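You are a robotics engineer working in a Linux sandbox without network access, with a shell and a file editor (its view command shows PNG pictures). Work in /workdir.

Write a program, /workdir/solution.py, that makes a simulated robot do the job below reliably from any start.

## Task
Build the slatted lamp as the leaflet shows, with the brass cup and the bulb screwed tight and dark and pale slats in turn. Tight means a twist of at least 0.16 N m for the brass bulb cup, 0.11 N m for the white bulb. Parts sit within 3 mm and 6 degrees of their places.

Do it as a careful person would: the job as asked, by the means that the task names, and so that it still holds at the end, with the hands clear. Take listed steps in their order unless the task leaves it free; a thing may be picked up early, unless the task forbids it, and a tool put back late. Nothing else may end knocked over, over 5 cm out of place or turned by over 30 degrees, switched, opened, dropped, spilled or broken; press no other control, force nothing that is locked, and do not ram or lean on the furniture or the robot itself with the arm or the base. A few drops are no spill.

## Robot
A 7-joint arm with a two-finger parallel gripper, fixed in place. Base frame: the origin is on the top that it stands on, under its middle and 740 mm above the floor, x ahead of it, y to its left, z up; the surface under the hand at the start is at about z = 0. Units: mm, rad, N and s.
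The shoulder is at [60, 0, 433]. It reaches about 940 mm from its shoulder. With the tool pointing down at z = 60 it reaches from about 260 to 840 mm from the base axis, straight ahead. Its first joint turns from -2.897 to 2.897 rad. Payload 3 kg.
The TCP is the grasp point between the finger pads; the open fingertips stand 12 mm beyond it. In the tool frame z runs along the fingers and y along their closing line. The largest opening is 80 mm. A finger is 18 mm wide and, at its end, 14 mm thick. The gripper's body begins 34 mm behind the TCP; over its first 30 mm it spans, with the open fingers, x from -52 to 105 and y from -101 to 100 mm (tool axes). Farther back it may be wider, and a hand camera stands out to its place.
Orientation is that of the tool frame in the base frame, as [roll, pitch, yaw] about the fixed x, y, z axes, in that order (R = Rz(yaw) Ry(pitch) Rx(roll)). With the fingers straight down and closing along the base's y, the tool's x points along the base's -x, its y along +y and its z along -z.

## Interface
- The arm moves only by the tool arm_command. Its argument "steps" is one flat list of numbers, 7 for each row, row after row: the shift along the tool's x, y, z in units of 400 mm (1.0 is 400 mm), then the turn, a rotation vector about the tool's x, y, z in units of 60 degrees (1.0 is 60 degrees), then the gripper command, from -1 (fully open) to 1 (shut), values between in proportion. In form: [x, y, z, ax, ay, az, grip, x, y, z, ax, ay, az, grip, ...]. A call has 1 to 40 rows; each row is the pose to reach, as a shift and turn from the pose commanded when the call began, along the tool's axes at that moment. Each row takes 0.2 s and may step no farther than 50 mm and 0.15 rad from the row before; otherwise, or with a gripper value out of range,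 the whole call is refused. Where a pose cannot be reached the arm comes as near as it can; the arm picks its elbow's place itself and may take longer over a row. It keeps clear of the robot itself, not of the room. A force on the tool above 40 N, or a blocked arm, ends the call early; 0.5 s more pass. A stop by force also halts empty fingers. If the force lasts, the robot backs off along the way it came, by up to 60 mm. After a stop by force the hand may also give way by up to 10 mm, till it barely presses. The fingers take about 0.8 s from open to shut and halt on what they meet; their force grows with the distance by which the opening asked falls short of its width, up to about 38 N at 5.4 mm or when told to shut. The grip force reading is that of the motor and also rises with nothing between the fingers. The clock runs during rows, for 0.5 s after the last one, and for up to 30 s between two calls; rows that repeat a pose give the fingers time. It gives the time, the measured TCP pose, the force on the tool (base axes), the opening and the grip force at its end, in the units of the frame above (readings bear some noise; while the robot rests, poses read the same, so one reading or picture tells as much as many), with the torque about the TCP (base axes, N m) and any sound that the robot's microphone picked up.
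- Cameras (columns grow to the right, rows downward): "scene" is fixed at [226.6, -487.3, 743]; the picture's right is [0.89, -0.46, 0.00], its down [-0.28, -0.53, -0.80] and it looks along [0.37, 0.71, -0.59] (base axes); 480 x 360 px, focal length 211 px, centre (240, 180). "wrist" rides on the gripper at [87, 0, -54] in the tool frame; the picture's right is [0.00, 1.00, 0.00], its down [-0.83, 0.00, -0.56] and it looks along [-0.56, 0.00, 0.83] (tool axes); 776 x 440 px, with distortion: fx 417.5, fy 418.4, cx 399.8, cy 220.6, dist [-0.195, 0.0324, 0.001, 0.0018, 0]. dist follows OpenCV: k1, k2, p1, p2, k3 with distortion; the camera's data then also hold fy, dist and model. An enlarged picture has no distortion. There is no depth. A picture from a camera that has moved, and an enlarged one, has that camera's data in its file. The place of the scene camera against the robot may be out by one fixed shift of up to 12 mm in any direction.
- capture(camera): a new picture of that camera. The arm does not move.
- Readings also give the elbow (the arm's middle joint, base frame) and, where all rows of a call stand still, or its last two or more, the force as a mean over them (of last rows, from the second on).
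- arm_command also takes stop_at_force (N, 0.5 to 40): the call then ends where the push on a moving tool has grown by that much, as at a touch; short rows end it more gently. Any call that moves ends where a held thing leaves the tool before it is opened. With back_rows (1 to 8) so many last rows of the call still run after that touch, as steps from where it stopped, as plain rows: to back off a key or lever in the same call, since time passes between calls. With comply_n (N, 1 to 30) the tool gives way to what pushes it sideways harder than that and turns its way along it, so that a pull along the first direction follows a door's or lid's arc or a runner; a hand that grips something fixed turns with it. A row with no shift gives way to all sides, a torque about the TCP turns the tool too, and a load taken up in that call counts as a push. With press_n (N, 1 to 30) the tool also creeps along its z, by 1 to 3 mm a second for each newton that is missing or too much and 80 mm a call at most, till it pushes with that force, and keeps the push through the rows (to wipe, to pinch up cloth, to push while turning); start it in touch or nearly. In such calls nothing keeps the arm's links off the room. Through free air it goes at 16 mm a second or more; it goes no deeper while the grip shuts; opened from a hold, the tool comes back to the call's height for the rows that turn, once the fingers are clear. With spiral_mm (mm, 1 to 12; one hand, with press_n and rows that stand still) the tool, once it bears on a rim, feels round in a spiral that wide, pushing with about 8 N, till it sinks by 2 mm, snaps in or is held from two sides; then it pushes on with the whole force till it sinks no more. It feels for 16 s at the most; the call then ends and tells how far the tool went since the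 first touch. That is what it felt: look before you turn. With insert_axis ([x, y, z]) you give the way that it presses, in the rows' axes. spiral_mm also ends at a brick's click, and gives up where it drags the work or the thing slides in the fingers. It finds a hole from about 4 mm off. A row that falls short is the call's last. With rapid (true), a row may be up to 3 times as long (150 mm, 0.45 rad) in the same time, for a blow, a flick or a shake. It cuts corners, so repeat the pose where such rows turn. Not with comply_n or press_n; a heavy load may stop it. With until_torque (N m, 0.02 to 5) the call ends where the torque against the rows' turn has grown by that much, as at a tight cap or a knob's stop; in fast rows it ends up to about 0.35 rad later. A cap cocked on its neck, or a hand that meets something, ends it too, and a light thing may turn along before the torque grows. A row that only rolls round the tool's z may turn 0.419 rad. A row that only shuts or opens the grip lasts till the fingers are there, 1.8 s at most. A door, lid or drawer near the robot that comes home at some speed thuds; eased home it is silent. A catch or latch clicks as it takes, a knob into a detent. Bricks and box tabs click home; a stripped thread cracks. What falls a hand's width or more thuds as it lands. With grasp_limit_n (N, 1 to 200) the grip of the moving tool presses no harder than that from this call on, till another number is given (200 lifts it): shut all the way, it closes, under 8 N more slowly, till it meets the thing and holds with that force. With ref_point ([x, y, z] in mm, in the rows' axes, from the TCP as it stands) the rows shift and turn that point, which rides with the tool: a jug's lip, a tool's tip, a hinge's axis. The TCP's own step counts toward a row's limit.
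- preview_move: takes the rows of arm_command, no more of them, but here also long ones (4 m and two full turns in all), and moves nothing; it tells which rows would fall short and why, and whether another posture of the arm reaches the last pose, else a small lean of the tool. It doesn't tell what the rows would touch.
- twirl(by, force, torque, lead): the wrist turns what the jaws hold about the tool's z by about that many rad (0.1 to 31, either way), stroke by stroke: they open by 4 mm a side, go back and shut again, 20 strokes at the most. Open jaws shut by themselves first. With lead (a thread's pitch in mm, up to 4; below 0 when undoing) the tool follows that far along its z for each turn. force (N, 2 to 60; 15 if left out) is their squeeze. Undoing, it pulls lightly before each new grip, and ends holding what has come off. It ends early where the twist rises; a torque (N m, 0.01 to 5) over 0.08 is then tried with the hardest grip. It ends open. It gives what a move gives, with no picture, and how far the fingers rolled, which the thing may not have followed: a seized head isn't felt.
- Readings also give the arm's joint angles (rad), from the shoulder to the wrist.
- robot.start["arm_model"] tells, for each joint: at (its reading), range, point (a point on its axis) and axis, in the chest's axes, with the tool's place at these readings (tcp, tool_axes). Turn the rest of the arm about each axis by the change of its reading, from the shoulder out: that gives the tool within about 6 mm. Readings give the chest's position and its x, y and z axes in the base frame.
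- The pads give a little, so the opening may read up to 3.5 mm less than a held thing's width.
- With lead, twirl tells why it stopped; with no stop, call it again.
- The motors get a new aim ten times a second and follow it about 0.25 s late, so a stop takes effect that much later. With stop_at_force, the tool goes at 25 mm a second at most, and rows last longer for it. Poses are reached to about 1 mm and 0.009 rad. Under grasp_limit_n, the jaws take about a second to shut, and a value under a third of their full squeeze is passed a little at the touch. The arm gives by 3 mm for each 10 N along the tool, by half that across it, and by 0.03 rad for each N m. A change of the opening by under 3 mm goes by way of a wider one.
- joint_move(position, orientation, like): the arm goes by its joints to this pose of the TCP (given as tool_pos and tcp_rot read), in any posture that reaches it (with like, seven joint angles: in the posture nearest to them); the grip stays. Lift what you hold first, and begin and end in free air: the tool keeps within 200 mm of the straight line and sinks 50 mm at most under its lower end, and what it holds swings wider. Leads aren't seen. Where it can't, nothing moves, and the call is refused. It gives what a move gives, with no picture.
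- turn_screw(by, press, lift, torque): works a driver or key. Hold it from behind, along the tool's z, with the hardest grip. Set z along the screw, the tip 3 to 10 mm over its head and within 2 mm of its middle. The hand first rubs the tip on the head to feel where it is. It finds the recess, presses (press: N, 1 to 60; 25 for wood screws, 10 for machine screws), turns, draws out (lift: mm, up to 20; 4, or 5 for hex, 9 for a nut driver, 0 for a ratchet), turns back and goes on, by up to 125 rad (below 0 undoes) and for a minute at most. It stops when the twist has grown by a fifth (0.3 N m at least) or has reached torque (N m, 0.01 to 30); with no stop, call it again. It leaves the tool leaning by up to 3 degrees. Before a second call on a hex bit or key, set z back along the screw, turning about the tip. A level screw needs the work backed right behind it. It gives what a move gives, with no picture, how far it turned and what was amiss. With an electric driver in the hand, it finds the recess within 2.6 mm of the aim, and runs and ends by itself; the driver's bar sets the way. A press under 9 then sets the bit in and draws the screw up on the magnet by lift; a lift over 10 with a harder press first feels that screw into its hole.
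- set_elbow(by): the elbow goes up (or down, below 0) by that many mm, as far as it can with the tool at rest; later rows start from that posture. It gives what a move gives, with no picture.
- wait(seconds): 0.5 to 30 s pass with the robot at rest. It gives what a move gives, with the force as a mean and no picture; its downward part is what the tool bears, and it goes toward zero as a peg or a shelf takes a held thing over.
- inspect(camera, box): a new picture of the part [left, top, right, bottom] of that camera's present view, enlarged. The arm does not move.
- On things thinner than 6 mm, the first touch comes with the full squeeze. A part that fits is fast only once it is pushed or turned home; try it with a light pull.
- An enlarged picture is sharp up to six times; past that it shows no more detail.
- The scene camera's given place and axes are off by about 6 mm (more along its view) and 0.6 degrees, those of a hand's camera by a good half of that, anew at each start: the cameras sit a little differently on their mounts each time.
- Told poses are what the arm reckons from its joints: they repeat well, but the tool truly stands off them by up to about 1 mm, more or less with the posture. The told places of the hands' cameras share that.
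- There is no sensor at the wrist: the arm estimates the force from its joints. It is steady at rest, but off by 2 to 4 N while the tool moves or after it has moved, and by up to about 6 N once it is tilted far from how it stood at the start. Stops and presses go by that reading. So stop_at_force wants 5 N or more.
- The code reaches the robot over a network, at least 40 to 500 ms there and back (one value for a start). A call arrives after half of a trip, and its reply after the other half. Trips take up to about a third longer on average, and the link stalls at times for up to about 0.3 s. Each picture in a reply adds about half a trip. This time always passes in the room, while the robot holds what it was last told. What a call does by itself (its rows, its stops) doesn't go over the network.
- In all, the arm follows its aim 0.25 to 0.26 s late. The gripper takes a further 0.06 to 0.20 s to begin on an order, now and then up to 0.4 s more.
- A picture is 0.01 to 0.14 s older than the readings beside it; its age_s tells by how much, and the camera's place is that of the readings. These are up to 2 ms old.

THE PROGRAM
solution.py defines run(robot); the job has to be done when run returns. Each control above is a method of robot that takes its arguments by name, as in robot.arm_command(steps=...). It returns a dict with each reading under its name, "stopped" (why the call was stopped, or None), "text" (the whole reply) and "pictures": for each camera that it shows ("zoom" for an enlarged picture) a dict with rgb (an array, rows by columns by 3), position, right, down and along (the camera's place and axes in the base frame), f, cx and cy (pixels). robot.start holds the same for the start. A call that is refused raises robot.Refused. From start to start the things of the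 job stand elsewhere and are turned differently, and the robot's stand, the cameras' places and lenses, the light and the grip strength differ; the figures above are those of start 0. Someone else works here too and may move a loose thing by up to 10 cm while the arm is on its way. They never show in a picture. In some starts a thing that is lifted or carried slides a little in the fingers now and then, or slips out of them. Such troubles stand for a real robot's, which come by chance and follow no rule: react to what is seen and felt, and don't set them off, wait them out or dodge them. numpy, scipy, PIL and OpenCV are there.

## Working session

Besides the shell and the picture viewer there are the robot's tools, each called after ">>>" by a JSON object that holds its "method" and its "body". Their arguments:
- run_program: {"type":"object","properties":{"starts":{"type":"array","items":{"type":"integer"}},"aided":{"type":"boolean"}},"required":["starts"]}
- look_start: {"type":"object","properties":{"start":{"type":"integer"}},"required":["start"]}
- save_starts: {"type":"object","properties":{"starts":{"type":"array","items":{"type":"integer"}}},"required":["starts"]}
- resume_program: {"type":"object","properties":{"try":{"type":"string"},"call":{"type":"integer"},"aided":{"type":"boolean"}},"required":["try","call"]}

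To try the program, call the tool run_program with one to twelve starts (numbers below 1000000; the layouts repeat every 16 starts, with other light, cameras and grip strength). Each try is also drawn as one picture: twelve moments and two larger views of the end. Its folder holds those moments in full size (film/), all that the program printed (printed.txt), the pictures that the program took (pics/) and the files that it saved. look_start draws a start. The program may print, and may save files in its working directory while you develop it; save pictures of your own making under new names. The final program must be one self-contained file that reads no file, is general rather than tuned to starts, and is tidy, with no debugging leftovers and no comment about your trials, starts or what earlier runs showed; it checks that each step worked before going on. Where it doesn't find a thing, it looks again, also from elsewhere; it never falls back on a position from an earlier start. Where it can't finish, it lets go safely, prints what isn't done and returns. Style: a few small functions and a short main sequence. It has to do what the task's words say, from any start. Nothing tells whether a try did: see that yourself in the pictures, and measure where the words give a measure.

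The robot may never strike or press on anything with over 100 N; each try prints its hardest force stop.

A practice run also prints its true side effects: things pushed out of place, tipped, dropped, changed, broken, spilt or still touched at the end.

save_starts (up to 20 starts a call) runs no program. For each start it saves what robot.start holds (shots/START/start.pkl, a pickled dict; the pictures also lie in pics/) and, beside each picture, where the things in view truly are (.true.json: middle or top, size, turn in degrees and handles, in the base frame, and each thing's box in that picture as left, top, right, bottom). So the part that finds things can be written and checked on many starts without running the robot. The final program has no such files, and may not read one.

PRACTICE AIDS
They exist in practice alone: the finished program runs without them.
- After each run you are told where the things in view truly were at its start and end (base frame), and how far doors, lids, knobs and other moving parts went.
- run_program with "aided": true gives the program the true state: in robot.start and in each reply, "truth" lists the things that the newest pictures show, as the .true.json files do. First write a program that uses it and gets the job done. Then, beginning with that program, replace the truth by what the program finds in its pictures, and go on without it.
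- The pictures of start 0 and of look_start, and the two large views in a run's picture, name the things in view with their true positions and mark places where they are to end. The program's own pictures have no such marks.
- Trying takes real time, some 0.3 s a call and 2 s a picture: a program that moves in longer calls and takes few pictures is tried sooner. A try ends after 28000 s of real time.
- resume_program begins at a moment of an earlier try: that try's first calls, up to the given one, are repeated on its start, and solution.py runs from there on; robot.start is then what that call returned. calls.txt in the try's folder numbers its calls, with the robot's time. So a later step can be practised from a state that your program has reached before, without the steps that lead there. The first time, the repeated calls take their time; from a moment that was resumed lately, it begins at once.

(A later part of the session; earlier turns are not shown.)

>>> {"method": "run_program", "body": {"starts": [272,273,274,275,276,277,278,279,280,281,282,283]}}

```text
start 272: the program ran to its end; ended at 1163 s after 494 calls; force stops 0; side effects: none; picture: runs/050_start272/film.png
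truly, at the start (base frame, mm): weighted lamp foot middle [337.0, 274.0, 94.0], turned 102.0 degrees; walnut cone middle [764.0, 421.0, 14.0], turned -52.0 degrees; maple ball middle [625.0, 89.0, 20.0], turned -80.0 degrees; red disc middle [543.0, 473.0, 8.0], turned -15.0 degrees; cherry spool middle [565.0, 263.0, 16.0], turned -47.0 degrees; slotted hub middle [664.0, 560.0, 12.0], turned 67.0 degrees; walnut slat middle [435.0, 145.0, 62.0], turned -135.0 degrees; maple slat middle [350.0, 60.0, 62.0], turned -135.0 degrees; walnut slat middle [442.0, 53.0, 62.0], turned -135.0 degrees; maple slat middle [392.0, 103.0, 62.0], turned -135.0 degrees; walnut slat middle [308.0, 18.0, 62.0], turned -135.0 degrees; maple slat middle [484.0, 96.0, 62.0], turned -135.0 degrees; walnut slat middle [400.0, 11.0, 62.0], turned -135.0 degrees; maple slat middle [357.0, -32.0, 62.0], turned -135.0 degrees; brass bulb cup middle [501.0, 47.0, 24.0], turned 69.0 degrees; white bulb middle [569.0, 380.0, 40.0], turned -139.0 degrees
truly, at the end (base frame, mm): weighted lamp foot middle [336.0, 273.0, 94.0], turned 101.0 degrees; walnut cone middle [337.0, 272.0, 47.0], turned 164.0 degrees; maple ball middle [336.0, 273.0, 81.0], turned -43.0 degrees; slotted hub middle [336.0, 273.0, 161.0], turned 149.0 degrees; walnut slat middle [382.0, 284.0, 207.0], turned -76.0 degrees; maple slat middle [312.0, 231.0, 207.0], turned -31.0 degrees; walnut slat middle [324.0, 319.0, 207.0], turned -166.0 degrees; maple slat middle [378.0, 249.0, 207.0], turned -121.0 degrees; walnut slat middle [348.0, 227.0, 207.0], turned -166.0 degrees; maple slat middle [295.0, 298.0, 207.0], turned -121.0 degrees; walnut slat middle [289.0, 261.0, 207.0], turned -75.0 degrees; maple slat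 middle [360.0, 314.0, 207.0], turned -31.0 degrees; brass bulb cup middle [336.0, 273.0, 196.0], turned 90.0 degrees; white bulb middle [336.0, 273.0, 237.0], turned -69.0 degrees
306 feel [ 0.1  1.  -0.8]
464 the white bulb is not where it was
645 the walnut slat has left the fingers
646 stop stopped in row 2: the held thing left the tool; the commanded pose is  None False [440.7, 51.8, 156.9] tilt 0 [-1.0, -1.4, 0.4] [-0.073, 0.206, 0.168, 2.751, -0.169, 0.194, -0.527]
745 slid walnut slat [0.45, 0.17, 0.47, 0.48, 0.49, -0.17] [ 1.1 -1.3 -7.5] [-0.5 -0.7 -0. ]
801 the walnut slat or something else met the fingers too early
855 the walnut slat or something else met the fingers too early
909 the walnut slat or something else met the fingers too early
1125 nudge (0, 0) 0.8 [-2.9, -3.8, -0.2]
1163 The lamp is built.

start 273: the program ran to its end; ended at 827 s after 378 calls; force stops 0; side effects: none; picture: runs/050_start273/film.png
truly, at the start (base frame, mm): weighted lamp foot middle [47.0, 460.0, 94.0], turned -130.0 degrees; walnut cone middle [351.0, 304.0, 14.0], turned 2.0 degrees; maple ball middle [350.0, 525.0, 20.0], turned 139.0 degrees; red disc middle [86.0, 612.0, 8.0], turned 41.0 degrees; cherry spool middle [199.0, 798.0, 16.0], turned -10.0 degrees; slotted hub middle [80.0, 790.0, 12.0], turned 64.0 degrees; walnut slat middle [205.0, 310.0, 62.0], turned -90.0 degrees; maple slat middle [205.0, 190.0, 62.0], turned -90.0 degrees; walnut slat middle [275.0, 250.0, 62.0], turned -90.0 degrees; maple slat middle [205.0, 250.0, 62.0], turned -90.0 degrees; walnut slat middle [205.0, 130.0, 62.0], turned -90.0 degrees; maple slat middle [275.0, 310.0, 62.0], turned -90.0 degrees; walnut slat middle [275.0, 190.0, 62.0], turned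 -90.0 degrees; maple slat middle [275.0, 130.0, 62.0], turned -90.0 degrees; brass bulb cup middle [231.0, 514.0, 24.0], turned -48.0 degrees; white bulb middle [193.0, 444.0, 40.0], turned -16.0 degrees
truly, at the end (base frame, mm): weighted lamp foot middle [47.0, 459.0, 94.0], turned -131.0 degrees; walnut cone middle [47.0, 460.0, 47.0], turned 28.0 degrees; slotted hub middle [47.0, 459.0, 161.0], turned 103.0 degrees; walnut slat middle [21.0, 419.0, 207.0], turned -32.0 degrees; maple slat middle [36.0, 506.0, 207.0], turned 13.0 degrees; walnut slat middle [72.0, 500.0, 207.0], turned -32.0 degrees; maple slat middle [0.0, 448.0, 207.0], turned -77.0 degrees; walnut slat middle [7.0, 485.0, 207.0], turned -122.0 degrees; maple slat middle [94.0, 471.0, 207.0], turned -77.0 degrees; walnut slat middle [88.0, 434.0, 207.0], turned -122.0 degrees; maple slat middle [58.0, 412.0, 207.0], turned 13.0 degrees; brass bulb cup middle [47.0, 459.0, 196.0], turned -51.0 degrees; white bulb middle [47.0, 459.0, 237.0], turned 5.0 degrees
144 nudge (0, 0) -1.4 [-1.4, -4.4, 5.4]
823 nudge (0, 0) 0.9 [1.6, -1.3, -0.2]
827 The lamp is built.

start 274: the program ran to its end; ended at 989 s after 494 calls; force stops 0; side effects: none; picture: runs/050_start274/film.png
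truly, at the start (base frame, mm): weighted lamp foot middle [419.0, -84.0, 94.0], turned -84.0 degrees; walnut cone middle [537.0, -430.0, 14.0], turned 160.0 degrees; maple ball middle [524.0, -221.0, 20.0], turned 152.0 degrees; red disc middle [559.0, -144.0, 8.0], turned -165.0 degrees; cherry spool middle [453.0, -387.0, 16.0], turned -148.0 degrees; slotted hub middle [729.0, -149.0, 12.0], turned -119.0 degrees; walnut slat middle [310.0, -255.0, 62.0], turned 180.0 degrees; maple slat middle [190.0, -255.0, 62.0], turned 180.0 degrees; walnut slat middle [250.0, -325.0, 62.0], turned 180.0 degrees; maple slat middle [250.0, -255.0, 62.0], turned 180.0 degrees; walnut slat middle [130.0, -255.0, 62.0], turned 180.0 degrees; maple slat middle [310.0, -325.0, 62.0], turned 180.0 degrees; walnut slat middle [190.0, -325.0, 62.0], turned 180.0 degrees; maple slat middle [130.0, -325.0, 62.0], turned 180.0 degrees; brass bulb cup middle [610.0, -252.0, 24.0], turned 7.0 degrees; white bulb middle [411.0, -247.0, 40.0], turned 132.0 degrees
truly, at the end (base frame, mm): weighted lamp foot middle [419.0, -85.0, 94.0], turned -88.0 degrees; walnut cone middle [419.0, -85.0, 47.0], turned 177.0 degrees; maple ball middle [419.0, -85.0, 81.0], turned 159.0 degrees; slotted hub middle [419.0, -85.0, 161.0], turned -124.0 degrees; walnut slat middle [410.0, -38.0, 207.0], turned -169.0 degrees; maple slat middle [380.0, -57.0, 207.0], turned -124.0 degrees; walnut slat middle [428.0, -132.0, 207.0], turned -169.0 degrees; maple slat middle [447.0, -45.0, 207.0], turned 146.0 degrees; walnut slat middle [372.0, -94.0, 207.0], turned -79.0 degrees; maple slat middle [459.0, -111.0, 207.0], turned -124.0 degrees; walnut slat middle [466.0, -76.0, 207.0], turned -79.0 degrees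; maple slat middle [393.0, -124.0, 207.0], turned 146.0 degrees; brass bulb cup middle [419.0, -85.0, 196.0], turned -6.0 degrees; white bulb middle [419.0, -85.0, 237.0], turned 154.0 degrees
156 nudge (2, 0) 40.0 [-0.8, 3.3, -1.2]
164 nudge (-2, 0) -1.3 [-0.3, -2.1, 0.6]
215 the red disc is not where it was
296 nudge (2, 0) 39.4 [-1.6, 1.6, -0.7]
301 nudge (-2, 0) 39.4 [-0.7, 0.4, -1.6]
308 nudge (0, 1.5) 38.7 [-0.6, 1.1, 0.6]
315 nudge (0, -1.5) -1.6 [2.2, 5.3, 1.7]
362 nudge (2, 0) 44.3 [-1.7, 0.8, 0.7]
368 nudge (-2, 0) 45.6 [-1.5, 2.5, 0.2]
375 nudge (0, 1.5) -1.2 [1.8, 3.3, 0.0]
420 feel [-0.6 -1.4  0.7]
732 nudge (0, 0) 0.8 [-2.1, 1.3, 1.1]
795 slid walnut slat [0.34, 0.22, 0.25, 0.25, 0.55, 0.17] [  3.7  -1.7 -15.6] [ 1.5 -0.9 -0. ]
814 nudge (0, 0) 16.4 [-0.4, 0.4, 3.5]
989 The lamp is built.

start 275: the program ran to its end; ended at 1211 s after 486 calls; force stops 0; side effects: none; picture: runs/050_start275/film.png
truly, at the start (base frame, mm): weighted lamp foot middle [335.0, 246.0, 94.0], turned 155.0 degrees; walnut cone middle [469.0, 113.0, 14.0], turned -154.0 degrees; maple ball middle [460.0, 408.0, 20.0], turned -33.0 degrees; red disc middle [250.0, 115.0, 8.0], turned 111.0 degrees; cherry spool middle [505.0, 307.0, 16.0], turned 26.0 degrees; slotted hub middle [676.0, 428.0, 12.0], turned 93.0 degrees; walnut slat middle [329.0, -32.0, 62.0], turned -135.0 degrees; maple slat middle [244.0, -117.0, 62.0], turned -135.0 degrees; walnut slat middle [336.0, -124.0, 62.0], turned -135.0 degrees; maple slat middle [286.0, -74.0, 62.0], turned -135.0 degrees; walnut slat middle [202.0, -159.0, 62.0], turned -135.0 degrees; maple slat middle [378.0, -81.0, 62.0], turned -135.0 degrees; walnut slat middle [293.0, -166.0, 62.0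], turned -135.0 degrees; maple slat middle [251.0, -209.0, 62.0], turned -135.0 degrees; brass bulb cup middle [525.0, 209.0, 24.0], turned 70.0 degrees; white bulb middle [395.0, 1.0, 40.0], turned -103.0 degrees
truly, at the end (base frame, mm): weighted lamp foot middle [331.0, 248.0, 94.0], turned 85.0 degrees; walnut cone middle [331.0, 248.0, 47.0], turned 165.0 degrees; maple ball middle [331.0, 248.0, 81.0], turned -105.0 degrees; slotted hub middle [331.0, 248.0, 161.0], turned 34.0 degrees; walnut slat middle [304.0, 288.0, 207.0], turned -146.0 degrees; maple slat middle [283.0, 257.0, 207.0], turned -101.0 degrees; walnut slat middle [370.0, 275.0, 207.0], turned -56.0 degrees; maple slat middle [322.0, 201.0, 207.0], turned -11.0 degrees; walnut slat middle [291.0, 221.0, 207.0], turned -56.0 degrees; maple slat middle [378.0, 239.0, 207.0], turned -101.0 degrees; walnut slat middle [358.0, 208.0, 207.0], turned -146.0 degrees; maple slat middle [340.0, 295.0, 207.0], turned -11.0 degrees; brass bulb cup middle [331.0, 248.0, 196.0], turned -9.0 degrees; white bulb middle [331.0, 248.0, 237.0], turned -56.0 degrees
220 the red disc is not where it was
387 rough red disc False reach 396 tilt 14 w 60.2 0.0 q [ 1.1  0.  -0.3  2.6 -0.1  0.8 -3.3]
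387 rough red disc False reach 396 tilt 14 w 60.2 0.0 q [ 1.1  0.  -0.3  2.6 -0.1  0.8 -3.3]
387 the red disc is out of reach
1075 unwind True [0.627, -0.606, 0.009, 2.601, 0.01, 1.147, -0.009]
1211 The lamp is built.

start 276: the program ran to its end; ended at 1111 s after 495 calls; force stops 0; side effects: none; picture: runs/050_start276/film.png
truly, at the start (base frame, mm): weighted lamp foot middle [442.0, 333.0, 94.0], turned -177.0 degrees; walnut cone middle [183.0, 283.0, 14.0], turned 176.0 degrees; maple ball middle [242.0, 144.0, 20.0], turned 85.0 degrees; red disc middle [347.0, 486.0, 8.0], turned -55.0 degrees; cherry spool middle [392.0, 142.0, 16.0], turned 112.0 degrees; slotted hub middle [80.0, 390.0, 12.0], turned -87.0 degrees; walnut slat middle [590.0, 355.0, 62.0], turned 0.0 degrees; maple slat middle [710.0, 355.0, 62.0], turned 0.0 degrees; walnut slat middle [650.0, 425.0, 62.0], turned 0.0 degrees; maple slat middle [650.0, 355.0, 62.0], turned 0.0 degrees; walnut slat middle [770.0, 355.0, 62.0], turned 0.0 degrees; maple slat middle [590.0, 425.0, 62.0], turned 0.0 degrees; walnut slat middle [710.0, 425.0, 62.0], turned 0.0 degrees; maple slat middle [770.0, 425.0, 62.0], turned 0.0 degrees; brass bulb cup middle [216.0, 433.0, 24.0], turned -153.0 degrees; white bulb middle [438.0, 524.0, 40.0], turned 30.0 degrees
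truly, at the end (base frame, mm): weighted lamp foot middle [442.0, 332.0, 94.0], turned -178.0 degrees; walnut cone middle [442.0, 331.0, 47.0], turned 146.0 degrees; slotted hub middle [442.0, 332.0, 161.0], turned -137.0 degrees; walnut slat middle [407.0, 299.0, 207.0], turned -46.0 degrees; maple slat middle [440.0, 284.0, 207.0], turned -2.0 degrees; walnut slat middle [409.0, 367.0, 207.0], turned 43.0 degrees; maple slat middle [444.0, 380.0, 207.0], turned -2.0 degrees; walnut slat middle [477.0, 365.0, 207.0], turned 133.0 degrees; maple slat middle [395.0, 334.0, 207.0], turned 88.0 degrees; walnut slat middle [475.0, 297.0, 207.0], turned 43.0 degrees; maple slat middle [490.0, 331.0, 207.0], turned 88.0 degrees; brass bulb cup middle [442.0, 332.0, 196.0], turned 174.0 degrees; white bulb middle [442.0, 332.0, 237.0], turned 24.0 degrees
159 the maple ball is not where it was
390 stop stopped in row 1: the held thing left the tool; the commanded pose is  None False [216.1, 432.7, 93.7] tilt 0 [-0.6, 0.2, -0.7] [1.66, 0.564, -0.305, 2.416, 0.721, 0.236, -0.096]
390 the brass cup has left the fingers
455 rough brass cup True reach 476 tilt 0 w 29.4 42.0 q [ 1.5  0.8 -0.1  2.3  0.6  0.1 -1.1]
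515 unwind True [0.257, -0.604, 0.003, 2.601, 0.002, 1.147, 0.0]
550 nudge (0, 0) 10.1 [-1.0, 2.2, 3.8]
558 nudge (2, 0) 10.0 [-0.6, 1.1, 2.8]
566 nudge (-2, 0) -0.5 [0.9, 0.9, 4.3]
941 slid walnut slat [0.54, 0.58] [ 2.4  0.2 -1.3] [0.9 0.8 0. ]
1093 nudge (0, 0) 12.2 [-0.3, 0.5, 1.6]
1099 nudge (2, 0) 12.1 [-1.5, -0.4, 1.7]
1107 nudge (-2, 0) 0.6 [-2.5, -1.2, 2.8]
1111 The lamp is built.

start 277: the program ran to its end; ended at 943 s after 396 calls; force stops 0; side effects: none; picture: runs/050_start277/film.png
truly, at the start (base frame, mm): weighted lamp foot middle [421.0, -234.0, 94.0], turned -85.0 degrees; walnut cone middle [559.0, -230.0, 14.0], turned 173.0 degrees; maple ball middle [615.0, -122.0, 20.0], turned 106.0 degrees; red disc middle [285.0, -208.0, 8.0], turned -107.0 degrees; cherry spool middle [691.0, -182.0, 16.0], turned 65.0 degrees; slotted hub middle [827.0, -351.0, 12.0], turned 82.0 degrees; walnut slat middle [260.0, -305.0, 62.0], turned 180.0 degrees; maple slat middle [140.0, -305.0, 62.0], turned 180.0 degrees; walnut slat middle [200.0, -375.0, 62.0], turned 180.0 degrees; maple slat middle [200.0, -305.0, 62.0], turned 180.0 degrees; walnut slat middle [80.0, -305.0, 62.0], turned 180.0 degrees; maple slat middle [260.0, -375.0, 62.0], turned 180.0 degrees; walnut slat middle [140.0, -375.0, 62.0], turned 180.0 degrees; maple slat middle [80.0, -375.0, 62.0], turned 180.0 degrees; brass bulb cup middle [313.0, -390.0, 24.0], turned 110.0 degrees; white bulb middle [550.0, -328.0, 40.0], turned -90.0 degrees
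truly, at the end (base frame, mm): weighted lamp foot middle [428.0, -227.0, 94.0], turned -162.0 degrees; walnut cone middle [429.0, -227.0, 47.0], turned 83.0 degrees; slotted hub middle [429.0, -227.0, 161.0], turned -169.0 degrees; walnut slat middle [401.0, -267.0, 207.0], turned 145.0 degrees; maple slat middle [381.0, -236.0, 207.0], turned -79.0 degrees; walnut slat middle [389.0, -200.0, 207.0], turned -124.0 degrees; maple slat middle [475.0, -218.0, 207.0], turned -80.0 degrees; walnut slat middle [456.0, -188.0, 207.0], turned 145.0 degrees; maple slat middle [438.0, -274.0, 207.0], turned -169.0 degrees; walnut slat middle [468.0, -254.0, 207.0], turned -124.0 degrees; maple slat middle [420.0, -180.0, 207.0], turned -169.0 degrees; brass bulb cup middle [428.0, -227.0, 196.0], turned 35.0 degrees; white bulb middle [428.0, -227.0, 237.0], turned -90.0 degrees
467 the oak foot is not where it was
942 The lamp is built.

start 278: the program ran to its end; ended at 1333 s after 591 calls; force stops 0; side effects: none; picture: runs/050_start278/film.png
truly, at the start (base frame, mm): weighted lamp foot middle [375.0, 367.0, 94.0], turned -151.0 degrees; walnut cone middle [563.0, 65.0, 14.0], turned -39.0 degrees; maple ball middle [563.0, 305.0, 20.0], turned 4.0 degrees; red disc middle [467.0, 524.0, 8.0], turned 79.0 degrees; cherry spool middle [634.0, 273.0, 16.0], turned -154.0 degrees; slotted hub middle [712.0, 431.0, 12.0], turned 128.0 degrees; walnut slat middle [435.0, 145.0, 62.0], turned -135.0 degrees; maple slat middle [350.0, 60.0, 62.0], turned -135.0 degrees; walnut slat middle [442.0, 53.0, 62.0], turned -135.0 degrees; maple slat middle [392.0, 103.0, 62.0], turned -135.0 degrees; walnut slat middle [308.0, 18.0, 62.0], turned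 -135.0 degrees; maple slat middle [484.0, 96.0, 62.0], turned -135.0 degrees; walnut slat middle [400.0, 11.0, 62.0], turned -135.0 degrees; maple slat middle [357.0, -32.0, 62.0], turned -135.0 degrees; brass bulb cup middle [641.0, 90.0, 24.0], turned 155.0 degrees; white bulb middle [560.0, 582.0, 40.0], turned 131.0 degrees
truly, at the end (base frame, mm): weighted lamp foot middle [375.0, 366.0, 94.0], turned -154.0 degrees; slotted hub middle [375.0, 366.0, 161.0], turned 130.0 degrees; walnut slat middle [406.0, 329.0, 207.0], turned -140.0 degrees; maple slat middle [423.0, 361.0, 207.0], turned -95.0 degrees; walnut slat middle [338.0, 335.0, 207.0], turned -50.0 degrees; maple slat middle [371.0, 318.0, 207.0], turned 175.0 degrees; walnut slat middle [411.0, 397.0, 207.0], turned -50.0 degrees; maple slat middle [326.0, 370.0, 207.0], turned -95.0 degrees; walnut slat middle [344.0, 402.0, 207.0], turned -140.0 degrees; maple slat middle [378.0, 413.0, 207.0], turned -5.0 degrees; brass bulb cup middle [375.0, 366.0, 196.0], turned 150.0 degrees; white bulb middle [375.0, 366.0, 237.0], turned 124.0 degrees
206 stop stopped in row 7: the held thing left the tool; the commanded pose is  None False [458.2, 504.5, 239.5] tilt 0 [-0.5, 0.0, 0.5] [1.328, 0.576, -0.464, 1.845, 0.353, 0.801, 0.206]
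206 the red disc has left the fingers
350 feel [-0.7 -0.7 -2.1]
371 the brass cup is not where it was
754 stop stopped in row 16: the held thing left the tool; the commanded pose is thud False [442.3, 216.1, 411.2] tilt 0 [0.5, 0.2, 0.6] [0.03, -0.339, 0.466, 2.449, 0.169, 1.007, -1.285]
754 the walnut slat has left the fingers
815 the maple slat is not where it was
815 the maple slat is not where it was
858 the maple slat is not where it was
984 the walnut slat is out of reach
1048 rough walnut slat True reach 342 tilt 1 w 29.5 21.0 q [ 0.2  0.7  0.   2.7 -0.  -0.2 -0.6]
1114 rough walnut slat True reach 637 tilt 1 w 29.0 21.1 q [ 0.1  1.   0.   1.7 -0.1  0.4  0.2]
1333 The lamp is built.

start 279: the program ran to its end; ended at 981 s after 406 calls; force stops 0; side effects: none; picture: runs/050_start279/film.png
truly, at the start (base frame, mm): weighted lamp foot middle [498.0, -275.0, 94.0], turned -175.0 degrees; walnut cone middle [304.0, -444.0, 14.0], turned 136.0 degrees; maple ball middle [522.0, -500.0, 20.0], turned -45.0 degrees; red disc middle [522.0, -147.0, 8.0], turned -54.0 degrees; cherry spool middle [356.0, -228.0, 16.0], turned 19.0 degrees; slotted hub middle [757.0, -180.0, 12.0], turned 138.0 degrees; walnut slat middle [310.0, -305.0, 62.0], turned 180.0 degrees; maple slat middle [190.0, -305.0, 62.0], turned 180.0 degrees; walnut slat middle [250.0, -375.0, 62.0], turned 180.0 degrees; maple slat middle [250.0, -305.0, 62.0], turned 180.0 degrees; walnut slat middle [130.0, -305.0, 62.0], turned 180.0 degrees; maple slat middle [310.0, -375.0, 62.0], turned 180.0 degrees; walnut slat middle [190.0, -375.0, 62.0], turned 180.0 degrees; maple slat middle [130.0, -375.0, 62.0], turned 180.0 degrees; brass bulb cup middle [331.0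, -98.0, 24.0], turned 32.0 degrees; white bulb middle [612.0, -147.0, 40.0], turned -33.0 degrees
truly, at the end (base frame, mm): weighted lamp foot middle [497.0, -276.0, 94.0], turned -176.0 degrees; walnut cone middle [497.0, -276.0, 47.0], turned 118.0 degrees; slotted hub middle [497.0, -276.0, 161.0], turned 118.0 degrees; walnut slat middle [483.0, -322.0, 207.0], turned 163.0 degrees; maple slat middle [540.0, -253.0, 207.0], turned 118.0 degrees; walnut slat middle [543.0, -290.0, 207.0], turned -107.0 degrees; maple slat middle [455.0, -299.0, 207.0], turned 117.0 degrees; walnut slat middle [511.0, -230.0, 207.0], turned 163.0 degrees; maple slat middle [475.0, -233.0, 207.0], turned -152.0 degrees; walnut slat middle [451.0, -262.0, 207.0], turned -107.0 degrees; maple slat middle [520.0, -318.0, 207.0], turned -152.0 degrees; brass bulb cup middle [497.0, -276.0, 196.0], turned -15.0 degrees; white bulb middle [497.0, -276.0, 237.0], turned -43.0 degrees
245 the cherry spool is not where it was
684 nudge (0, 0) 12.1 [-0.1, -0.6, 0.2]
696 nudge (2, 0) 12.2 [1.0, -0.5, 0.3]
710 nudge (-2, 0) 0.9 [0.7, 0.4, 0.0]
904 nudge (0, 0) 0.9 [-0.1, -0.2, -0.3]
970 slid maple slat [0.52, 0.53] [ 3.  -0.3  0.6] [-1.3 -0.7 -0. ]
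981 The lamp is built.

start 280: the program ran to its end; ended at 896 s after 380 calls; force stops 0; side effects: none; picture: runs/050_start280/film.png
truly, at the start (base frame, mm): weighted lamp foot middle [353.0, -85.0, 94.0], turned 34.0 degrees; walnut cone middle [674.0, 43.0, 14.0], turned 164.0 degrees; maple ball middle [545.0, -238.0, 20.0], turned -108.0 degrees; red disc middle [711.0, -176.0, 8.0], turned 34.0 degrees; cherry spool middle [763.0, -285.0, 16.0], turned -39.0 degrees; slotted hub middle [852.0, -23.0, 12.0], turned -80.0 degrees; walnut slat middle [360.0, -205.0, 62.0], turned 180.0 degrees; maple slat middle [240.0, -205.0, 62.0], turned 180.0 degrees; walnut slat middle [300.0, -275.0, 62.0], turned 180.0 degrees; maple slat middle [300.0, -205.0, 62.0], turned 180.0 degrees; walnut slat middle [180.0, -205.0, 62.0], turned 180.0 degrees; maple slat middle [360.0, -275.0, 62.0], turned 180.0 degrees; walnut slat middle [240.0, -275.0, 62.0], turned 180.0 degrees; maple slat middle [180.0, -275.0, 62.0], turned 180.0 degrees; brass bulb cup middle [835.0, -200.0, 24.0], turned 133.0 degrees; white bulb middle [531.0, -120.0, 40.0], turned 101.0 degrees
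truly, at the end (base frame, mm): weighted lamp foot middle [415.0, 58.0, 94.0], turned -58.0 degrees; walnut cone middle [415.0, 57.0, 47.0], turned 92.0 degrees; maple ball middle [415.0, 58.0, 81.0], turned -171.0 degrees; slotted hub middle [415.0, 58.0, 161.0], turned -45.0 degrees; walnut slat middle [381.0, 92.0, 207.0], turned -135.0 degrees; maple slat middle [366.0, 58.0, 207.0], turned -90.0 degrees; walnut slat middle [449.0, 24.0, 207.0], turned -136.0 degrees; maple slat middle [463.0, 58.0, 207.0], turned -90.0 degrees; walnut slat middle [381.0, 23.0, 207.0], turned 135.0 degrees; maple slat middle [415.0, 9.0, 207.0], turned -180.0 degrees; walnut slat middle [448.0, 92.0, 207.0], turned -45.0 degrees; maple slat middle [415.0, 106.0, 207.0], turned -180.0 degrees; brass bulb cup middle [415.0, 58.0, 196.0], turned 121.0 degrees; white bulb middle [415.0, 58.0, 237.0], turned 135.0 degrees
335 feel [-1.2  0.2 -0.4]
896 The lamp is built.

start 281: the program ran to its end; ended at 1258 s after 583 calls; force stops 0; side effects: none; picture: runs/050_start281/film.png
truly, at the start (base frame, mm): weighted lamp foot middle [492.0, 471.0, 94.0], turned 176.0 degrees; walnut cone middle [388.0, 65.0, 14.0], turned -121.0 degrees; maple ball middle [119.0, 287.0, 20.0], turned -67.0 degrees; red disc middle [497.0, 124.0, 8.0], turned 175.0 degrees; cherry spool middle [158.0, 66.0, 16.0], turned 3.0 degrees; slotted hub middle [-7.0, 283.0, 12.0], turned 108.0 degrees; walnut slat middle [540.0, 305.0, 62.0], turned 0.0 degrees; maple slat middle [660.0, 305.0, 62.0], turned 0.0 degrees; walnut slat middle [600.0, 375.0, 62.0], turned 0.0 degrees; maple slat middle [600.0, 305.0, 62.0], turned 0.0 degrees; walnut slat middle [720.0, 305.0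, 62.0], turned 0.0 degrees; maple slat middle [540.0, 375.0, 62.0], turned 0.0 degrees; walnut slat middle [660.0, 375.0, 62.0], turned 0.0 degrees; maple slat middle [720.0, 375.0, 62.0], turned 0.0 degrees; brass bulb cup middle [346.0, 191.0, 24.0], turned 23.0 degrees; white bulb middle [376.0, 318.0, 40.0], turned 29.0 degrees
truly, at the end (base frame, mm): weighted lamp foot middle [492.0, 471.0, 94.0], turned 176.0 degrees; slotted hub middle [492.0, 471.0, 161.0], turned 44.0 degrees; walnut slat middle [527.0, 505.0, 207.0], turned 134.0 degrees; maple slat middle [540.0, 471.0, 207.0], turned -91.0 degrees; walnut slat middle [457.0, 437.0, 207.0], turned 134.0 degrees; maple slat middle [493.0, 518.0, 207.0], turned -1.0 degrees; walnut slat middle [458.0, 505.0, 207.0], turned 44.0 degrees; maple slat middle [444.0, 471.0, 207.0], turned 89.0 degrees; walnut slat middle [526.0, 436.0, 207.0], turned 44.0 degrees; maple slat middle [492.0, 423.0, 207.0], turned -1.0 degrees; brass bulb cup middle [492.0, 471.0, 196.0], turned 25.0 degrees; white bulb middle [492.0, 471.0, 237.0], turned 33.0 degrees
362 the brass cup is not where it was
837 the maple slat has left the fingers
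838 stop stopped in row 2: the held thing left the tool; the commanded pose is  None False [661.4, 305.0, 158.6] tilt 0 [1.7, 0.0, 0.6] [0.586, 0.759, -0.131, 1.689, 0.141, 0.702, 0.384]
984 the maple slat or something else met the fingers too early
1054 the maple slat or something else met the fingers too early
1095 the maple slat or something else met the fingers too early
1162 the maple slat or something else met the fingers too early
1258 The lamp is built.

start 282: the program ran to its end; ended at 1017 s after 460 calls; force stops 0; side effects: none; picture: runs/050_start282/film.png
truly, at the start (base frame, mm): weighted lamp foot middle [45.0, 369.0, 94.0], turned 129.0 degrees; walnut cone middle [117.0, 696.0, 14.0], turned 125.0 degrees; maple ball middle [325.0, 422.0, 20.0], turned -148.0 degrees; red disc middle [223.0, 405.0, 8.0], turned 174.0 degrees; cherry spool middle [187.0, 475.0, 16.0], turned 50.0 degrees; slotted hub middle [156.0, 818.0, 12.0], turned -172.0 degrees; walnut slat middle [205.0, 260.0, 62.0], turned -90.0 degrees; maple slat middle [205.0, 140.0, 62.0], turned -90.0 degrees; walnut slat middle [275.0, 200.0, 62.0], turned -90.0 degrees; maple slat middle [205.0, 200.0, 62.0], turned -90.0 degrees; walnut slat middle [205.0, 80.0, 62.0], turned -90.0 degrees; maple slat middle [275.0, 260.0, 62.0], turned -90.0 degrees; walnut slat middle [275.0, 140.0, 62.0], turned -90.0 degrees; maple slat middle [275.0, 80.0, 62.0], turned -90.0 degrees; brass bulb cup middle [400.0, 412.0, 24.0], turned -99.0 degrees; white bulb middle [69.0, 550.0, 40.0], turned -116.0 degrees
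truly, at the end (base frame, mm): weighted lamp foot middle [45.0, 367.0, 94.0], turned 129.0 degrees; walnut cone middle [45.0, 367.0, 47.0], turned 127.0 degrees; slotted hub middle [45.0, 367.0, 161.0], turned -46.0 degrees; walnut slat middle [11.0, 333.0, 207.0], turned -46.0 degrees; maple slat middle [45.0, 319.0, 207.0], turned 180.0 degrees; walnut slat middle [80.0, 401.0, 207.0], turned -45.0 degrees; maple slat middle [-3.0, 368.0, 207.0], turned -90.0 degrees; walnut slat middle [12.0, 402.0, 207.0], turned -135.0 degrees; maple slat middle [94.0, 367.0, 207.0], turned -91.0 degrees; walnut slat middle [79.0, 333.0, 207.0], turned -135.0 degrees; maple slat middle [46.0, 415.0, 207.0], turned -1.0 degrees; brass bulb cup middle [45.0, 367.0, 196.0], turned -89.0 degrees; white bulb middle [45.0, 367.0, 237.0], turned -106.0 degrees
275 the birch hub is not where it was
348 slid walnut slat [0.65] [6.2 0.5 2.9] [ 3.4 -0.2  0. ]
818 stop stopped in row 7: the arm was blocked; the commanded pose is now the m None False [204.5, 81.0, 319.0] tilt 41 [0.2, -1.5, 1.8] [-0.501, -0.86, 0.916, 2.885, 0.525, 1.698, -0.206]
818 the arm was stopped on its way
1017 The lamp is built.

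start 283: the program ran to its end; ended at 833 s after 392 calls; force stops 0; side effects: none; picture: runs/050_start283/film.png
truly, at the start (base frame, mm): weighted lamp foot middle [499.0, 216.0, 94.0], turned -125.0 degrees; walnut cone middle [681.0, 64.0, 14.0], turned 20.0 degrees; maple ball middle [577.0, 398.0, 20.0], turned 4.0 degrees; red disc middle [355.0, 105.0, 8.0], turned -133.0 degrees; cherry spool middle [560.0, 37.0, 16.0], turned -17.0 degrees; slotted hub middle [739.0, 254.0, 12.0], turned -131.0 degrees; walnut slat middle [435.0, -67.0, 62.0], turned -135.0 degrees; maple slat middle [350.0, -152.0, 62.0], turned -135.0 degrees; walnut slat middle [442.0, -159.0, 62.0], turned -135.0 degrees; maple slat middle [392.0, -110.0, 62.0], turned -135.0 degrees; walnut slat middle [308.0, -194.0, 62.0], turned -135.0 degrees; maple slat middle [484.0, -117.0, 62.0], turned -135.0 degrees; walnut slat middle [400.0, -201.0, 62.0], turned -135.0 degrees; maple slat middle [357.0, -244.0, 62.0], turned -135.0 degrees; brass bulb cup middle [838.0, 198.0, 24.0], turned -112.0 degrees; white bulb middle [668.0, -64.0, 40.0], turned 165.0 degrees
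truly, at the end (base frame, mm): weighted lamp foot middle [499.0, 215.0, 94.0], turned -126.0 degrees; walnut cone middle [499.0, 215.0, 47.0], turned 36.0 degrees; maple ball middle [499.0, 215.0, 81.0], turned -8.0 degrees; red disc middle [499.0, 215.0, 109.0], turned -124.0 degrees; slotted hub middle [499.0, 215.0, 161.0], turned -122.0 degrees; walnut slat middle [458.0, 240.0, 207.0], turned -122.0 degrees; maple slat middle [488.0, 262.0, 207.0], turned -166.0 degrees; walnut slat middle [540.0, 190.0, 207.0], turned -122.0 degrees; maple slat middle [510.0, 168.0, 207.0], turned -167.0 degrees; walnut slat middle [474.0, 174.0, 207.0], turned -32.0 degrees; maple slat middle [546.0, 226.0, 207.0], turned -77.0 degrees; walnut slat middle [524.0, 255.0, 207.0], turned -32.0 degrees; maple slat middle [452.0, 204.0, 207.0], turned -77.0 degrees; brass bulb cup middle [499.0, 215.0, 196.0], turned -119.0 degrees; white bulb middle [499.0, 215.0, 237.0], turned -163.0 degrees
278 feel [ 0.4  0.6 -0.5]
614 nudge (0, 0) 1.0 [-1.0, 2.0, 0.3]
654 nudge (0, 0) 12.0 [-1.3, 1.7, 1.6]
661 nudge (2, 0) 12.0 [-1.7, 0.5, 0.1]
668 nudge (-2, 0) 0.6 [1.4, 1.8, 0.9]
829 nudge (0, 0) 1.1 [-1.2, 0.4, 1.3]
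833 The lamp is built.
```

```bash
cd /workdir; cat dev/dbg.py; grep -n "blocked" runs/050_start282/all.txt | head; awk '$1>=790 && $1<=850' runs/050_start282/all.txt | cut -c1-220
```

```text
# ======== development log
import pickle, traceback
np.set_printoptions(precision=1, suppress=True, linewidth=200)
LOG, JOB = [], []
_print = print
def print(*a):
    t = str(a[0]); clock = JOB[0].arm.reply['clock'] if JOB else 0
    _print(f'{clock:6.1f} #{len(LOG)}', *a, file=open('all.txt', 'a'))
    if not t.startswith('   '): _print(f'{clock:.0f}', *a)
_init = Bench.__init__
def init(self, robot):
    _init(self, robot); JOB.append(self); cap = robot.capture
    class Proxy:
        def __getattr__(s, k): return getattr(robot, k)
        def capture(s, **k):
            arm = self.arm
            if arm.reply['clock'] > 2600: raise TimeoutError('dev cap')
            r = cap(**k)
            LOG.append(dict(clock=arm.reply['clock'], tool=arm.tool, held=arm.held and self.parts.index(arm.held), hold=arm.hold, width=arm.reply['width'], truth=r.get('truth'), corr=self.correction,
                            by=[f.name for f in traceback.extract_stack()[-6:-2]], things=[(p.name, p.mounted, p.pose) for p in [*self.parts, self.rack, self.block, self.leaflet]]))
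            if len(LOG) % 10 == 0: pickle.dump(LOG, open('log.pkl', 'wb'))
            return r
    self.robot = Proxy()
Bench.__init__ = init
_command = Arm.command
def command(self, poses, **o):
    try: _command(self, poses, **o)
    finally:
        r = self.reply
        if r['stopped'] or r.get('heard') or 'out of reach' in r['text']:
            print(('   ' if o or not r['stopped'] else '') + 'stop', str(r['stopped']).replace('the force on the tool changed by as much as was asked', 'touch')[:70], r.get('heard'), 'out of reach' in r['text'], r['tool_pos'], 'tilt', round(np.degrees(tilt(self.tool))), r['wrist_force'], r['joint angles'] if not o else '')
Arm.command = command
_pick = Job.grasp
def pick(self, part, goals, rough=False):
    ok = _pick(self, part, goals, rough)
    print('rough' if rough else '   pick', part.name, ok is not None, 'reach', round(to_polar(self.arm.tool)[1]), 'tilt', round(np.degrees(tilt(self.arm.tool))), 'w', self.arm.reply['width'], self.arm.reply['grip_force'], 'q', np.array(self.arm.reply['joint angles'])); return ok
Job.grasp = pick
_survey = Bench.survey
def survey(self):
    _survey(self); print('   calib', calibrate.last[0][:3], np.degrees(calibrate.last[0][3:]) * 100, calibrate.last[1:])
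Bench.survey = survey
_run = run
def run(robot):
    try: _run(robot)
    except Exception: print(traceback.format_exc()[-700:])
    pickle.dump(LOG, open('log.pkl', 'wb'))
187: 818.5 #82 stop stopped in row 7: the arm was blocked; the commanded pose is now the m None False [204.5, 81.0, 319.0] tilt 41 [0.2, -1.5, 1.8] [-0.501, -0.86, 0.916, 2.885, 0.525, 1.698, -0.206]
 790.2 #79    lamp 0.93 [-0.7 -0.1]
 790.2 #79    base 0.92 [0. 0. 0.]
 790.2 #79    hand walnut slat [1.0, 0.65] [ 0.5  0.6 -0.6] [ 0.2 -0.2  0. ]
 790.2 #79    aim [ 1.2 -0.3 40. ]
 791.8 #80    lamp 0.91 [0.1 0.1]
 791.8 #80    base 0.93 [0.  0.1 0. ]
 791.8 #80    hand walnut slat [1.0, 0.65] [ 1.1  0.6 -0.7] [ 0.3 -0.3  0. ]
 791.8 #80    aim [ 0.1 -0.3 39.6]
 795.9 #80    stop stopped in row 13: touch; the commanded pose now lies on the row's lin None False [80.5, 332.8, 257.0] tilt 16 [0.0, -1.3, 3.0] 
 795.9 #80    lower (0, 0) 0.3 [0.0, -1.3, 3.0]
 798.0 #81    lamp 0.89 [ 0.1 -0.2]
 798.0 #81    seat walnut slat 0.95 [-0.   0.  -0.2]
 808.4 #82    look walnut slat 0.93 [-1.5 -0.2 -0.1]
 813.4 #82    pick walnut slat True reach 165 tilt 32 w 29.2 35.2 q [-1.5 -0.4  2.2  2.9  1.1  0.8 -0.5]
 818.5 #82 stop stopped in row 7: the arm was blocked; the commanded pose is now the m None False [204.5, 81.0, 319.0] tilt 41 [0.2, -1.5, 1.8] [-0.501, -0.86, 0.916, 2.885, 0.525, 1.698, -0.206]
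 818.5 #82 the arm was stopped on its way
 826.5 #83    hand walnut slat [0.96, 0.61, 0.53, -0.05, 0.04, -0.02] [-0.4  0.4 -0.3] [ 0.   0.2 -0. ]
 827.8 #84    hand walnut slat [0.93, 0.56] [-0.4  0.5 -0.3] [ 0.   0.4 -0. ]
 827.8 #84    aim [-0.1 -0.3 39.8]
 831.6 #84    stop stopped in row 13: touch; the commanded pose now lies on the row's lin None False [275.4, 139.8, 113.6] tilt 32 [0.3, -1.3, 2.7] 
 831.6 #84    lower (0, 0) -0.3 [0.3, -1.3, 2.7]
 842.8 #85    look walnut slat 0.98 [-0.4 -1.7 -0. ]
 847.7 #85    pick walnut slat True reach 256 tilt 16 w 7.5 35.0 q [ 0.2  0.3  0.3  2.9 -1.2  0.4  0.1]
```

```bash
cd /workdir; awk '$1>=630 && $1<=990' runs/050_start272/all.txt | cut -c1-200 | grep -v "aim\|lamp\|base\| hand" | head -80
```

```text
 638.4 #58    look walnut slat 1.0 [-0.3 -0.1 -0. ]
 643.8 #58    pick walnut slat True reach 385 tilt 0 w 7.8 35.2 q [ 0.   0.4  0.   2.7 -0.2  0.1 -0.5]
 645.0 #58 the walnut slat has left the fingers
 646.1 #58 stop stopped in row 2: the held thing left the tool; the commanded pose is  None False [440.7, 51.8, 156.9] tilt 0 [-1.0, -1.4, 0.4] [-0.073, 0.206, 0.168, 2.751, -0.169, 0.194, -0.527]
 673.1 #62    locate walnut slat 0.001 (array([440.9,  49.3,   5.6]), 6)
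 673.1 #62    locate walnut slat 0.256 (array([445.1,  37.3,  22.8]), 99)
 673.1 #62    locate walnut slat 0.256 (array([445.1,  37.3,  22.8]), 99)
 695.4 #63    look walnut slat 1.0 [-0.6 -0.2 -0.1]
 700.8 #63    pick walnut slat True reach 338 tilt 0 w 7.8 36.2 q [ 0.   0.3 -0.   2.8 -0.2 -0.  -0.6]
 717.4 #65    stop stopped in row 13: touch; the commanded pose now lies on the row's lin None False [290.0, 259.2, 255.6] tilt 0 [-1.3, -3.1, 0.5] 
 717.4 #65    lower (0, 0) 1.0 [-1.3, -3.1, 0.5]
 719.7 #66    seat walnut slat 1.0 [-0.2 -0.2  0.2]
 732.7 #67    look walnut slat 0.99 [ 0.1  0.6 -0.2]
 738.1 #67    pick walnut slat True reach 402 tilt 8 w 29.1 35.7 q [-0.1  0.4  0.4  2.6 -0.2  0.2  1.2]
 745.2 #68 slid walnut slat [0.45, 0.17, 0.47, 0.48, 0.49, -0.17] [ 1.1 -1.3 -7.5] [-0.5 -0.7 -0. ]
 755.0 #69    stop stopped in row 14: touch; the commanded pose now lies on the row's lin None False [383.1, 284.0, 262.2] tilt 8 [-0.2, -1.5, -0.9] 
 755.0 #69    lower (0, 0) 6.5 [-0.2, -1.5, -0.9]
 757.3 #70    seat walnut slat 0.99 [ 0.3  0.1 -0.9]
 765.1 #71    look walnut slat 0.92 [-0.3 -0.3 -0. ]
 770.4 #71    pick walnut slat True reach 247 tilt 16 w 7.8 35.7 q [-0.3  0.2  0.2  2.9 -1.   0.3  0.1]
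 784.3 #73    stop stopped in row 13: touch; the commanded pose now lies on the row's lin None False [347.0, 225.8, 257.6] tilt 16 [-1.3, -3.6, 1.3] 
 784.3 #73    lower (0, 0) 1.0 [-1.3, -3.6, 1.3]
 786.7 #74    seat walnut slat 0.96 [-0.2 -0.5  0.6]
 795.5 #75    look walnut slat 0.95 [ 0.   0.6 -0.2]
 799.8 #75    stop stopped in row 2: touch; the commanded pose now lies on the row's line None False [544.5, 25.1, 20.3] tilt 40 [-0.9, -2.1, -0.5] 
 800.8 #75 the walnut slat or something else met the fingers too early
 826.4 #79    locate walnut slat 0.0 (array([447. ,  47.4,   4.6]), 1)
 826.4 #79    locate walnut slat 0.28 (array([445.3,  37.7,  22.3]), 99)
 826.4 #79    locate walnut slat 0.276 (array([445.3,  37.6,  22.3]), 99)
 849.9 #80    look walnut slat 0.91 [-0.1  0.2 -0.2]
 854.2 #80    stop stopped in row 2: touch; the commanded pose now lies on the row's line None False [545.2, 25.3, 19.5] tilt 40 [0.0, -1.2, 0.9] 
 855.4 #80 the walnut slat or something else met the fingers too early
 881.0 #84    locate walnut slat 0.0 (array([444.8,  46.3,   4.4]), 1)
 881.0 #84    locate walnut slat 0.263 (array([445.2,  37.5,  22.5]), 99)
 881.0 #84    locate walnut slat 0.266 (array([445.2,  37.5,  22.6]), 99)
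 903.1 #85    look walnut slat 0.96 [-0.4  0.6 -0. ]
 907.5 #85    stop stopped in row 2: touch; the commanded pose now lies on the row's line None False [545.4, 25.4, 19.6] tilt 40 [-0.1, -0.8, 0.3] 
 908.6 #85 the walnut slat or something else met the fingers too early
 934.6 #89    locate walnut slat 0.0 (array([445.7,  48.9,   4.5]), 1)
 934.6 #89    locate walnut slat 0.3 (array([445.3,  37.4,  22.5]), 99)
 934.6 #89    locate walnut slat 0.303 (array([445.3,  37.5,  22.5]), 99)
 957.9 #90    look walnut slat 0.93 [-0.5  0.5 -0. ]
 963.3 #90    pick walnut slat True reach 486 tilt 40 w 29.1 36.3 q [-0.2  1.   0.2  1.7  0.   1.1  0. ]
 979.8 #92    stop stopped in row 14: touch; the commanded pose now lies on the row's lin None False [408.4, 2.7, 105.5] tilt 59 [-2.3, -1.5, 1.1] 
 979.8 #92    lower (0, 0) -0.3 [-2.3, -1.5, 1.1]
```

```bash
cd /workdir; awk '$1>=825 && $1<=1260' runs/050_start281/all.txt | cut -c1-200 | grep -v "aim\|lamp\|base\| hand" | head -80; sed -n 1,5p runs/050_start281/calls.txt | cut -c1-300
```

```text
 831.0 #76    look maple slat 0.95 [-0.3  0.6 -0. ]
 835.9 #76    pick maple slat True reach 672 tilt 0 w 7.7 30.2 q [ 0.6  0.9 -0.1  1.7  0.2  0.6  0.4]
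 837.0 #76 the maple slat has left the fingers
 837.9 #76 stop stopped in row 2: the held thing left the tool; the commanded pose is  None False [661.4, 305.0, 158.6] tilt 0 [1.7, 0.0, 0.6] [0.586, 0.759, -0.131, 1.689, 0.141, 0.702, 0.384]
 855.9 #80    locate maple slat 0.001 (array([660. , 379.3,   4.6]), 2)
 855.9 #80    locate maple slat 0.361 (array([651.2, 286.8,  20.8]), 98)
 855.9 #80    locate maple slat 0.359 (array([651.2, 286.8,  20.9]), 98)
 879.5 #81    look maple slat 0.95 [-0.4  0.8 -0. ]
 884.1 #81    pick maple slat True reach 619 tilt 0 w 7.7 29.6 q [ 0.6  0.7 -0.   1.9  0.1  0.5  0.5]
 896.5 #83    stop stopped in row 15: touch; the commanded pose now lies on the row's lin None False [493.3, 517.7, 255.7] tilt 0 [0.5, 0.5, 1.5] 
 896.5 #83    lower (0, 0) 0.8 [0.5, 0.5, 1.5]
 898.6 #84    seat maple slat 0.94 [ 0.  -0.5  0.3]
 901.7 #84    pick maple slat False reach 675 tilt 0 w 17.5 0.2 q [ 0.8  0.5  0.   1.7 -0.   0.9  0.9]
 915.4 #85    look maple slat 0.9 [-0.3  0.1 -0.2]
 920.0 #85    pick maple slat True reach 607 tilt 16 w 29.4 29.5 q [ 0.6  0.7  0.1  2.   0.6  0.3 -1.5]
 931.8 #87    stop stopped in row 15: touch; the commanded pose now lies on the row's lin None False [720.7, 373.8, 112.8] tilt 16 [0.1, -0.2, 1.3] 
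 931.8 #87    lower (0, 0) -0.3 [0.1, -0.2, 1.3]
 943.7 #88    look maple slat 0.93 [ 0.   0.5 -0. ]
 948.8 #88    pick maple slat True reach 759 tilt 0 w 7.7 30.0 q [ 0.8  1.2 -0.4  1.1  0.4  0.9  0.3]
 963.2 #90    stop stopped in row 15: touch; the commanded pose now lies on the row's lin None False [444.8, 470.5, 255.2] tilt 0 [0.9, 0.4, 0.1] 
 963.2 #90    lower (0, 0) 0.9 [0.9, 0.4, 0.1]
 965.5 #91    seat maple slat 0.99 [-0.1  0.2  0.1]
 979.2 #92    look maple slat 0.93 [-0.1  0.8 -0.4]
 983.1 #92    stop stopped in row 2: touch; the commanded pose now lies on the row's line None False [718.7, 213.1, 20.0] tilt 41 [0.0, -0.6, 3.0] 
 984.1 #92 the maple slat or something else met the fingers too early
1002.5 #96    locate maple slat 0.001 (array([659.5, 305.4,   5.4]), 10)
1002.5 #96    locate maple slat 0.286 (array([651.4, 286.6,  21.1]), 98)
1002.5 #96    locate maple slat 0.28 (array([651.5, 286.6,  21. ]), 98)
1021.0 #96    pick maple slat False reach 717 tilt 17 w 39.5 0.1 q [ 0.5  0.5 -0.2  1.8 -0.   0.6 -2.8]
1025.5 #96    pick maple slat False reach 717 tilt 17 w 39.5 0.0 q [ 0.5  0.5 -0.2  1.8 -0.   0.6 -2.8]
1048.6 #97    look maple slat 0.99 [-0.2  0.1  0.2]
1052.5 #97    stop stopped in row 2: touch; the commanded pose now lies on the row's line None False [711.7, 221.4, 16.6] tilt 7 [0.2, 1.2, 1.1] 
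1053.6 #97 the maple slat or something else met the fingers too early
1073.2 #101    locate maple slat 0.001 (array([600.8, 305.7,   5. ]), 12)
1073.2 #101    locate maple slat 0.333 (array([651.4, 286.7,  21.2]), 98)
1073.2 #101    locate maple slat 0.34 (array([651.4, 286.7,  21.1]), 98)
1090.1 #102    look maple slat 0.96 [ 0.1  0.9 -0.2]
1094.0 #102    stop stopped in row 2: touch; the commanded pose now lies on the row's line None False [719.6, 213.5, 18.6] tilt 40 [-0.5, 0.6, 2.2] 
1095.1 #102 the maple slat or something else met the fingers too early
1113.3 #106    locate maple slat 0.001 (array([599.2, 305.5,   5.7]), 10)
1113.3 #106    locate maple slat 0.303 (array([651.4, 286.7,  20.9]), 98)
1113.3 #106    locate maple slat 0.301 (array([651.4, 286.7,  21. ]), 98)
1127.7 #106    pick maple slat False reach 717 tilt 17 w 39.5 0.0 q [ 0.4  0.5 -0.   1.8 -0.2  0.6 -2.6]
1132.5 #106    pick maple slat False reach 717 tilt 17 w 39.5 0.1 q [ 0.4  0.5 -0.   1.8 -0.2  0.6 -2.6]
1156.8 #107    look maple slat 0.96 [-0.3  0.1  0.2]
1160.7 #107    stop stopped in row 2: touch; the commanded pose now lies on the row's line None False [710.8, 221.4, 18.2] tilt 17 [0.3, 1.9, 2.1] 
1161.7 #107 the maple slat or something else met the fingers too early
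1181.9 #111    locate maple slat 0.001 (array([599.7, 306. ,   5.1]), 12)
1181.9 #111    locate maple slat 0.327 (array([651.4, 286.7,  21.1]), 98)
1181.9 #111    locate maple slat 0.332 (array([651.4, 286.6,  21.2]), 98)
1201.8 #112    look maple slat 0.94 [ 0.   1.1 -0.2]
1206.4 #112    pick maple slat True reach 693 tilt 48 w 29.0 29.8 q [ 0.1  1.6 -0.   0.6  0.7  1.5  0.6]
1221.7 #114    stop stopped in row 14: touch; the commanded pose now lies on the row's lin None False [599.7, 291.6, 104.9] tilt 50 [-1.4, 1.4, 0.9] 
1221.7 #114    lower (0, 0) -0.8 [-1.4, 1.4, 0.9]
1235.0 #115    look maple slat 0.93 [-0.4  0.5 -0. ]
1239.7 #115    pick maple slat True reach 619 tilt 0 w 7.7 30.2 q [ 1.   0.8 -0.4  1.9  0.6  0.6  0.1]
1253.7 #117    stop stopped in row 15: touch; the commanded pose now lies on the row's lin None False [541.1, 469.5, 255.4] tilt 0 [0.4, -0.9, 0.9] 
1253.7 #117    lower (0, 0) 0.7 [0.4, -0.9, 0.9]
1255.8 #118    seat maple slat 0.97 [ 0.  -0.6  0.4]
1 1.2 s arm_command
2 3.1 s joint_move
3 3.8 s preview_move
4 8.4 s arm_command
5 8.6 s capture
```

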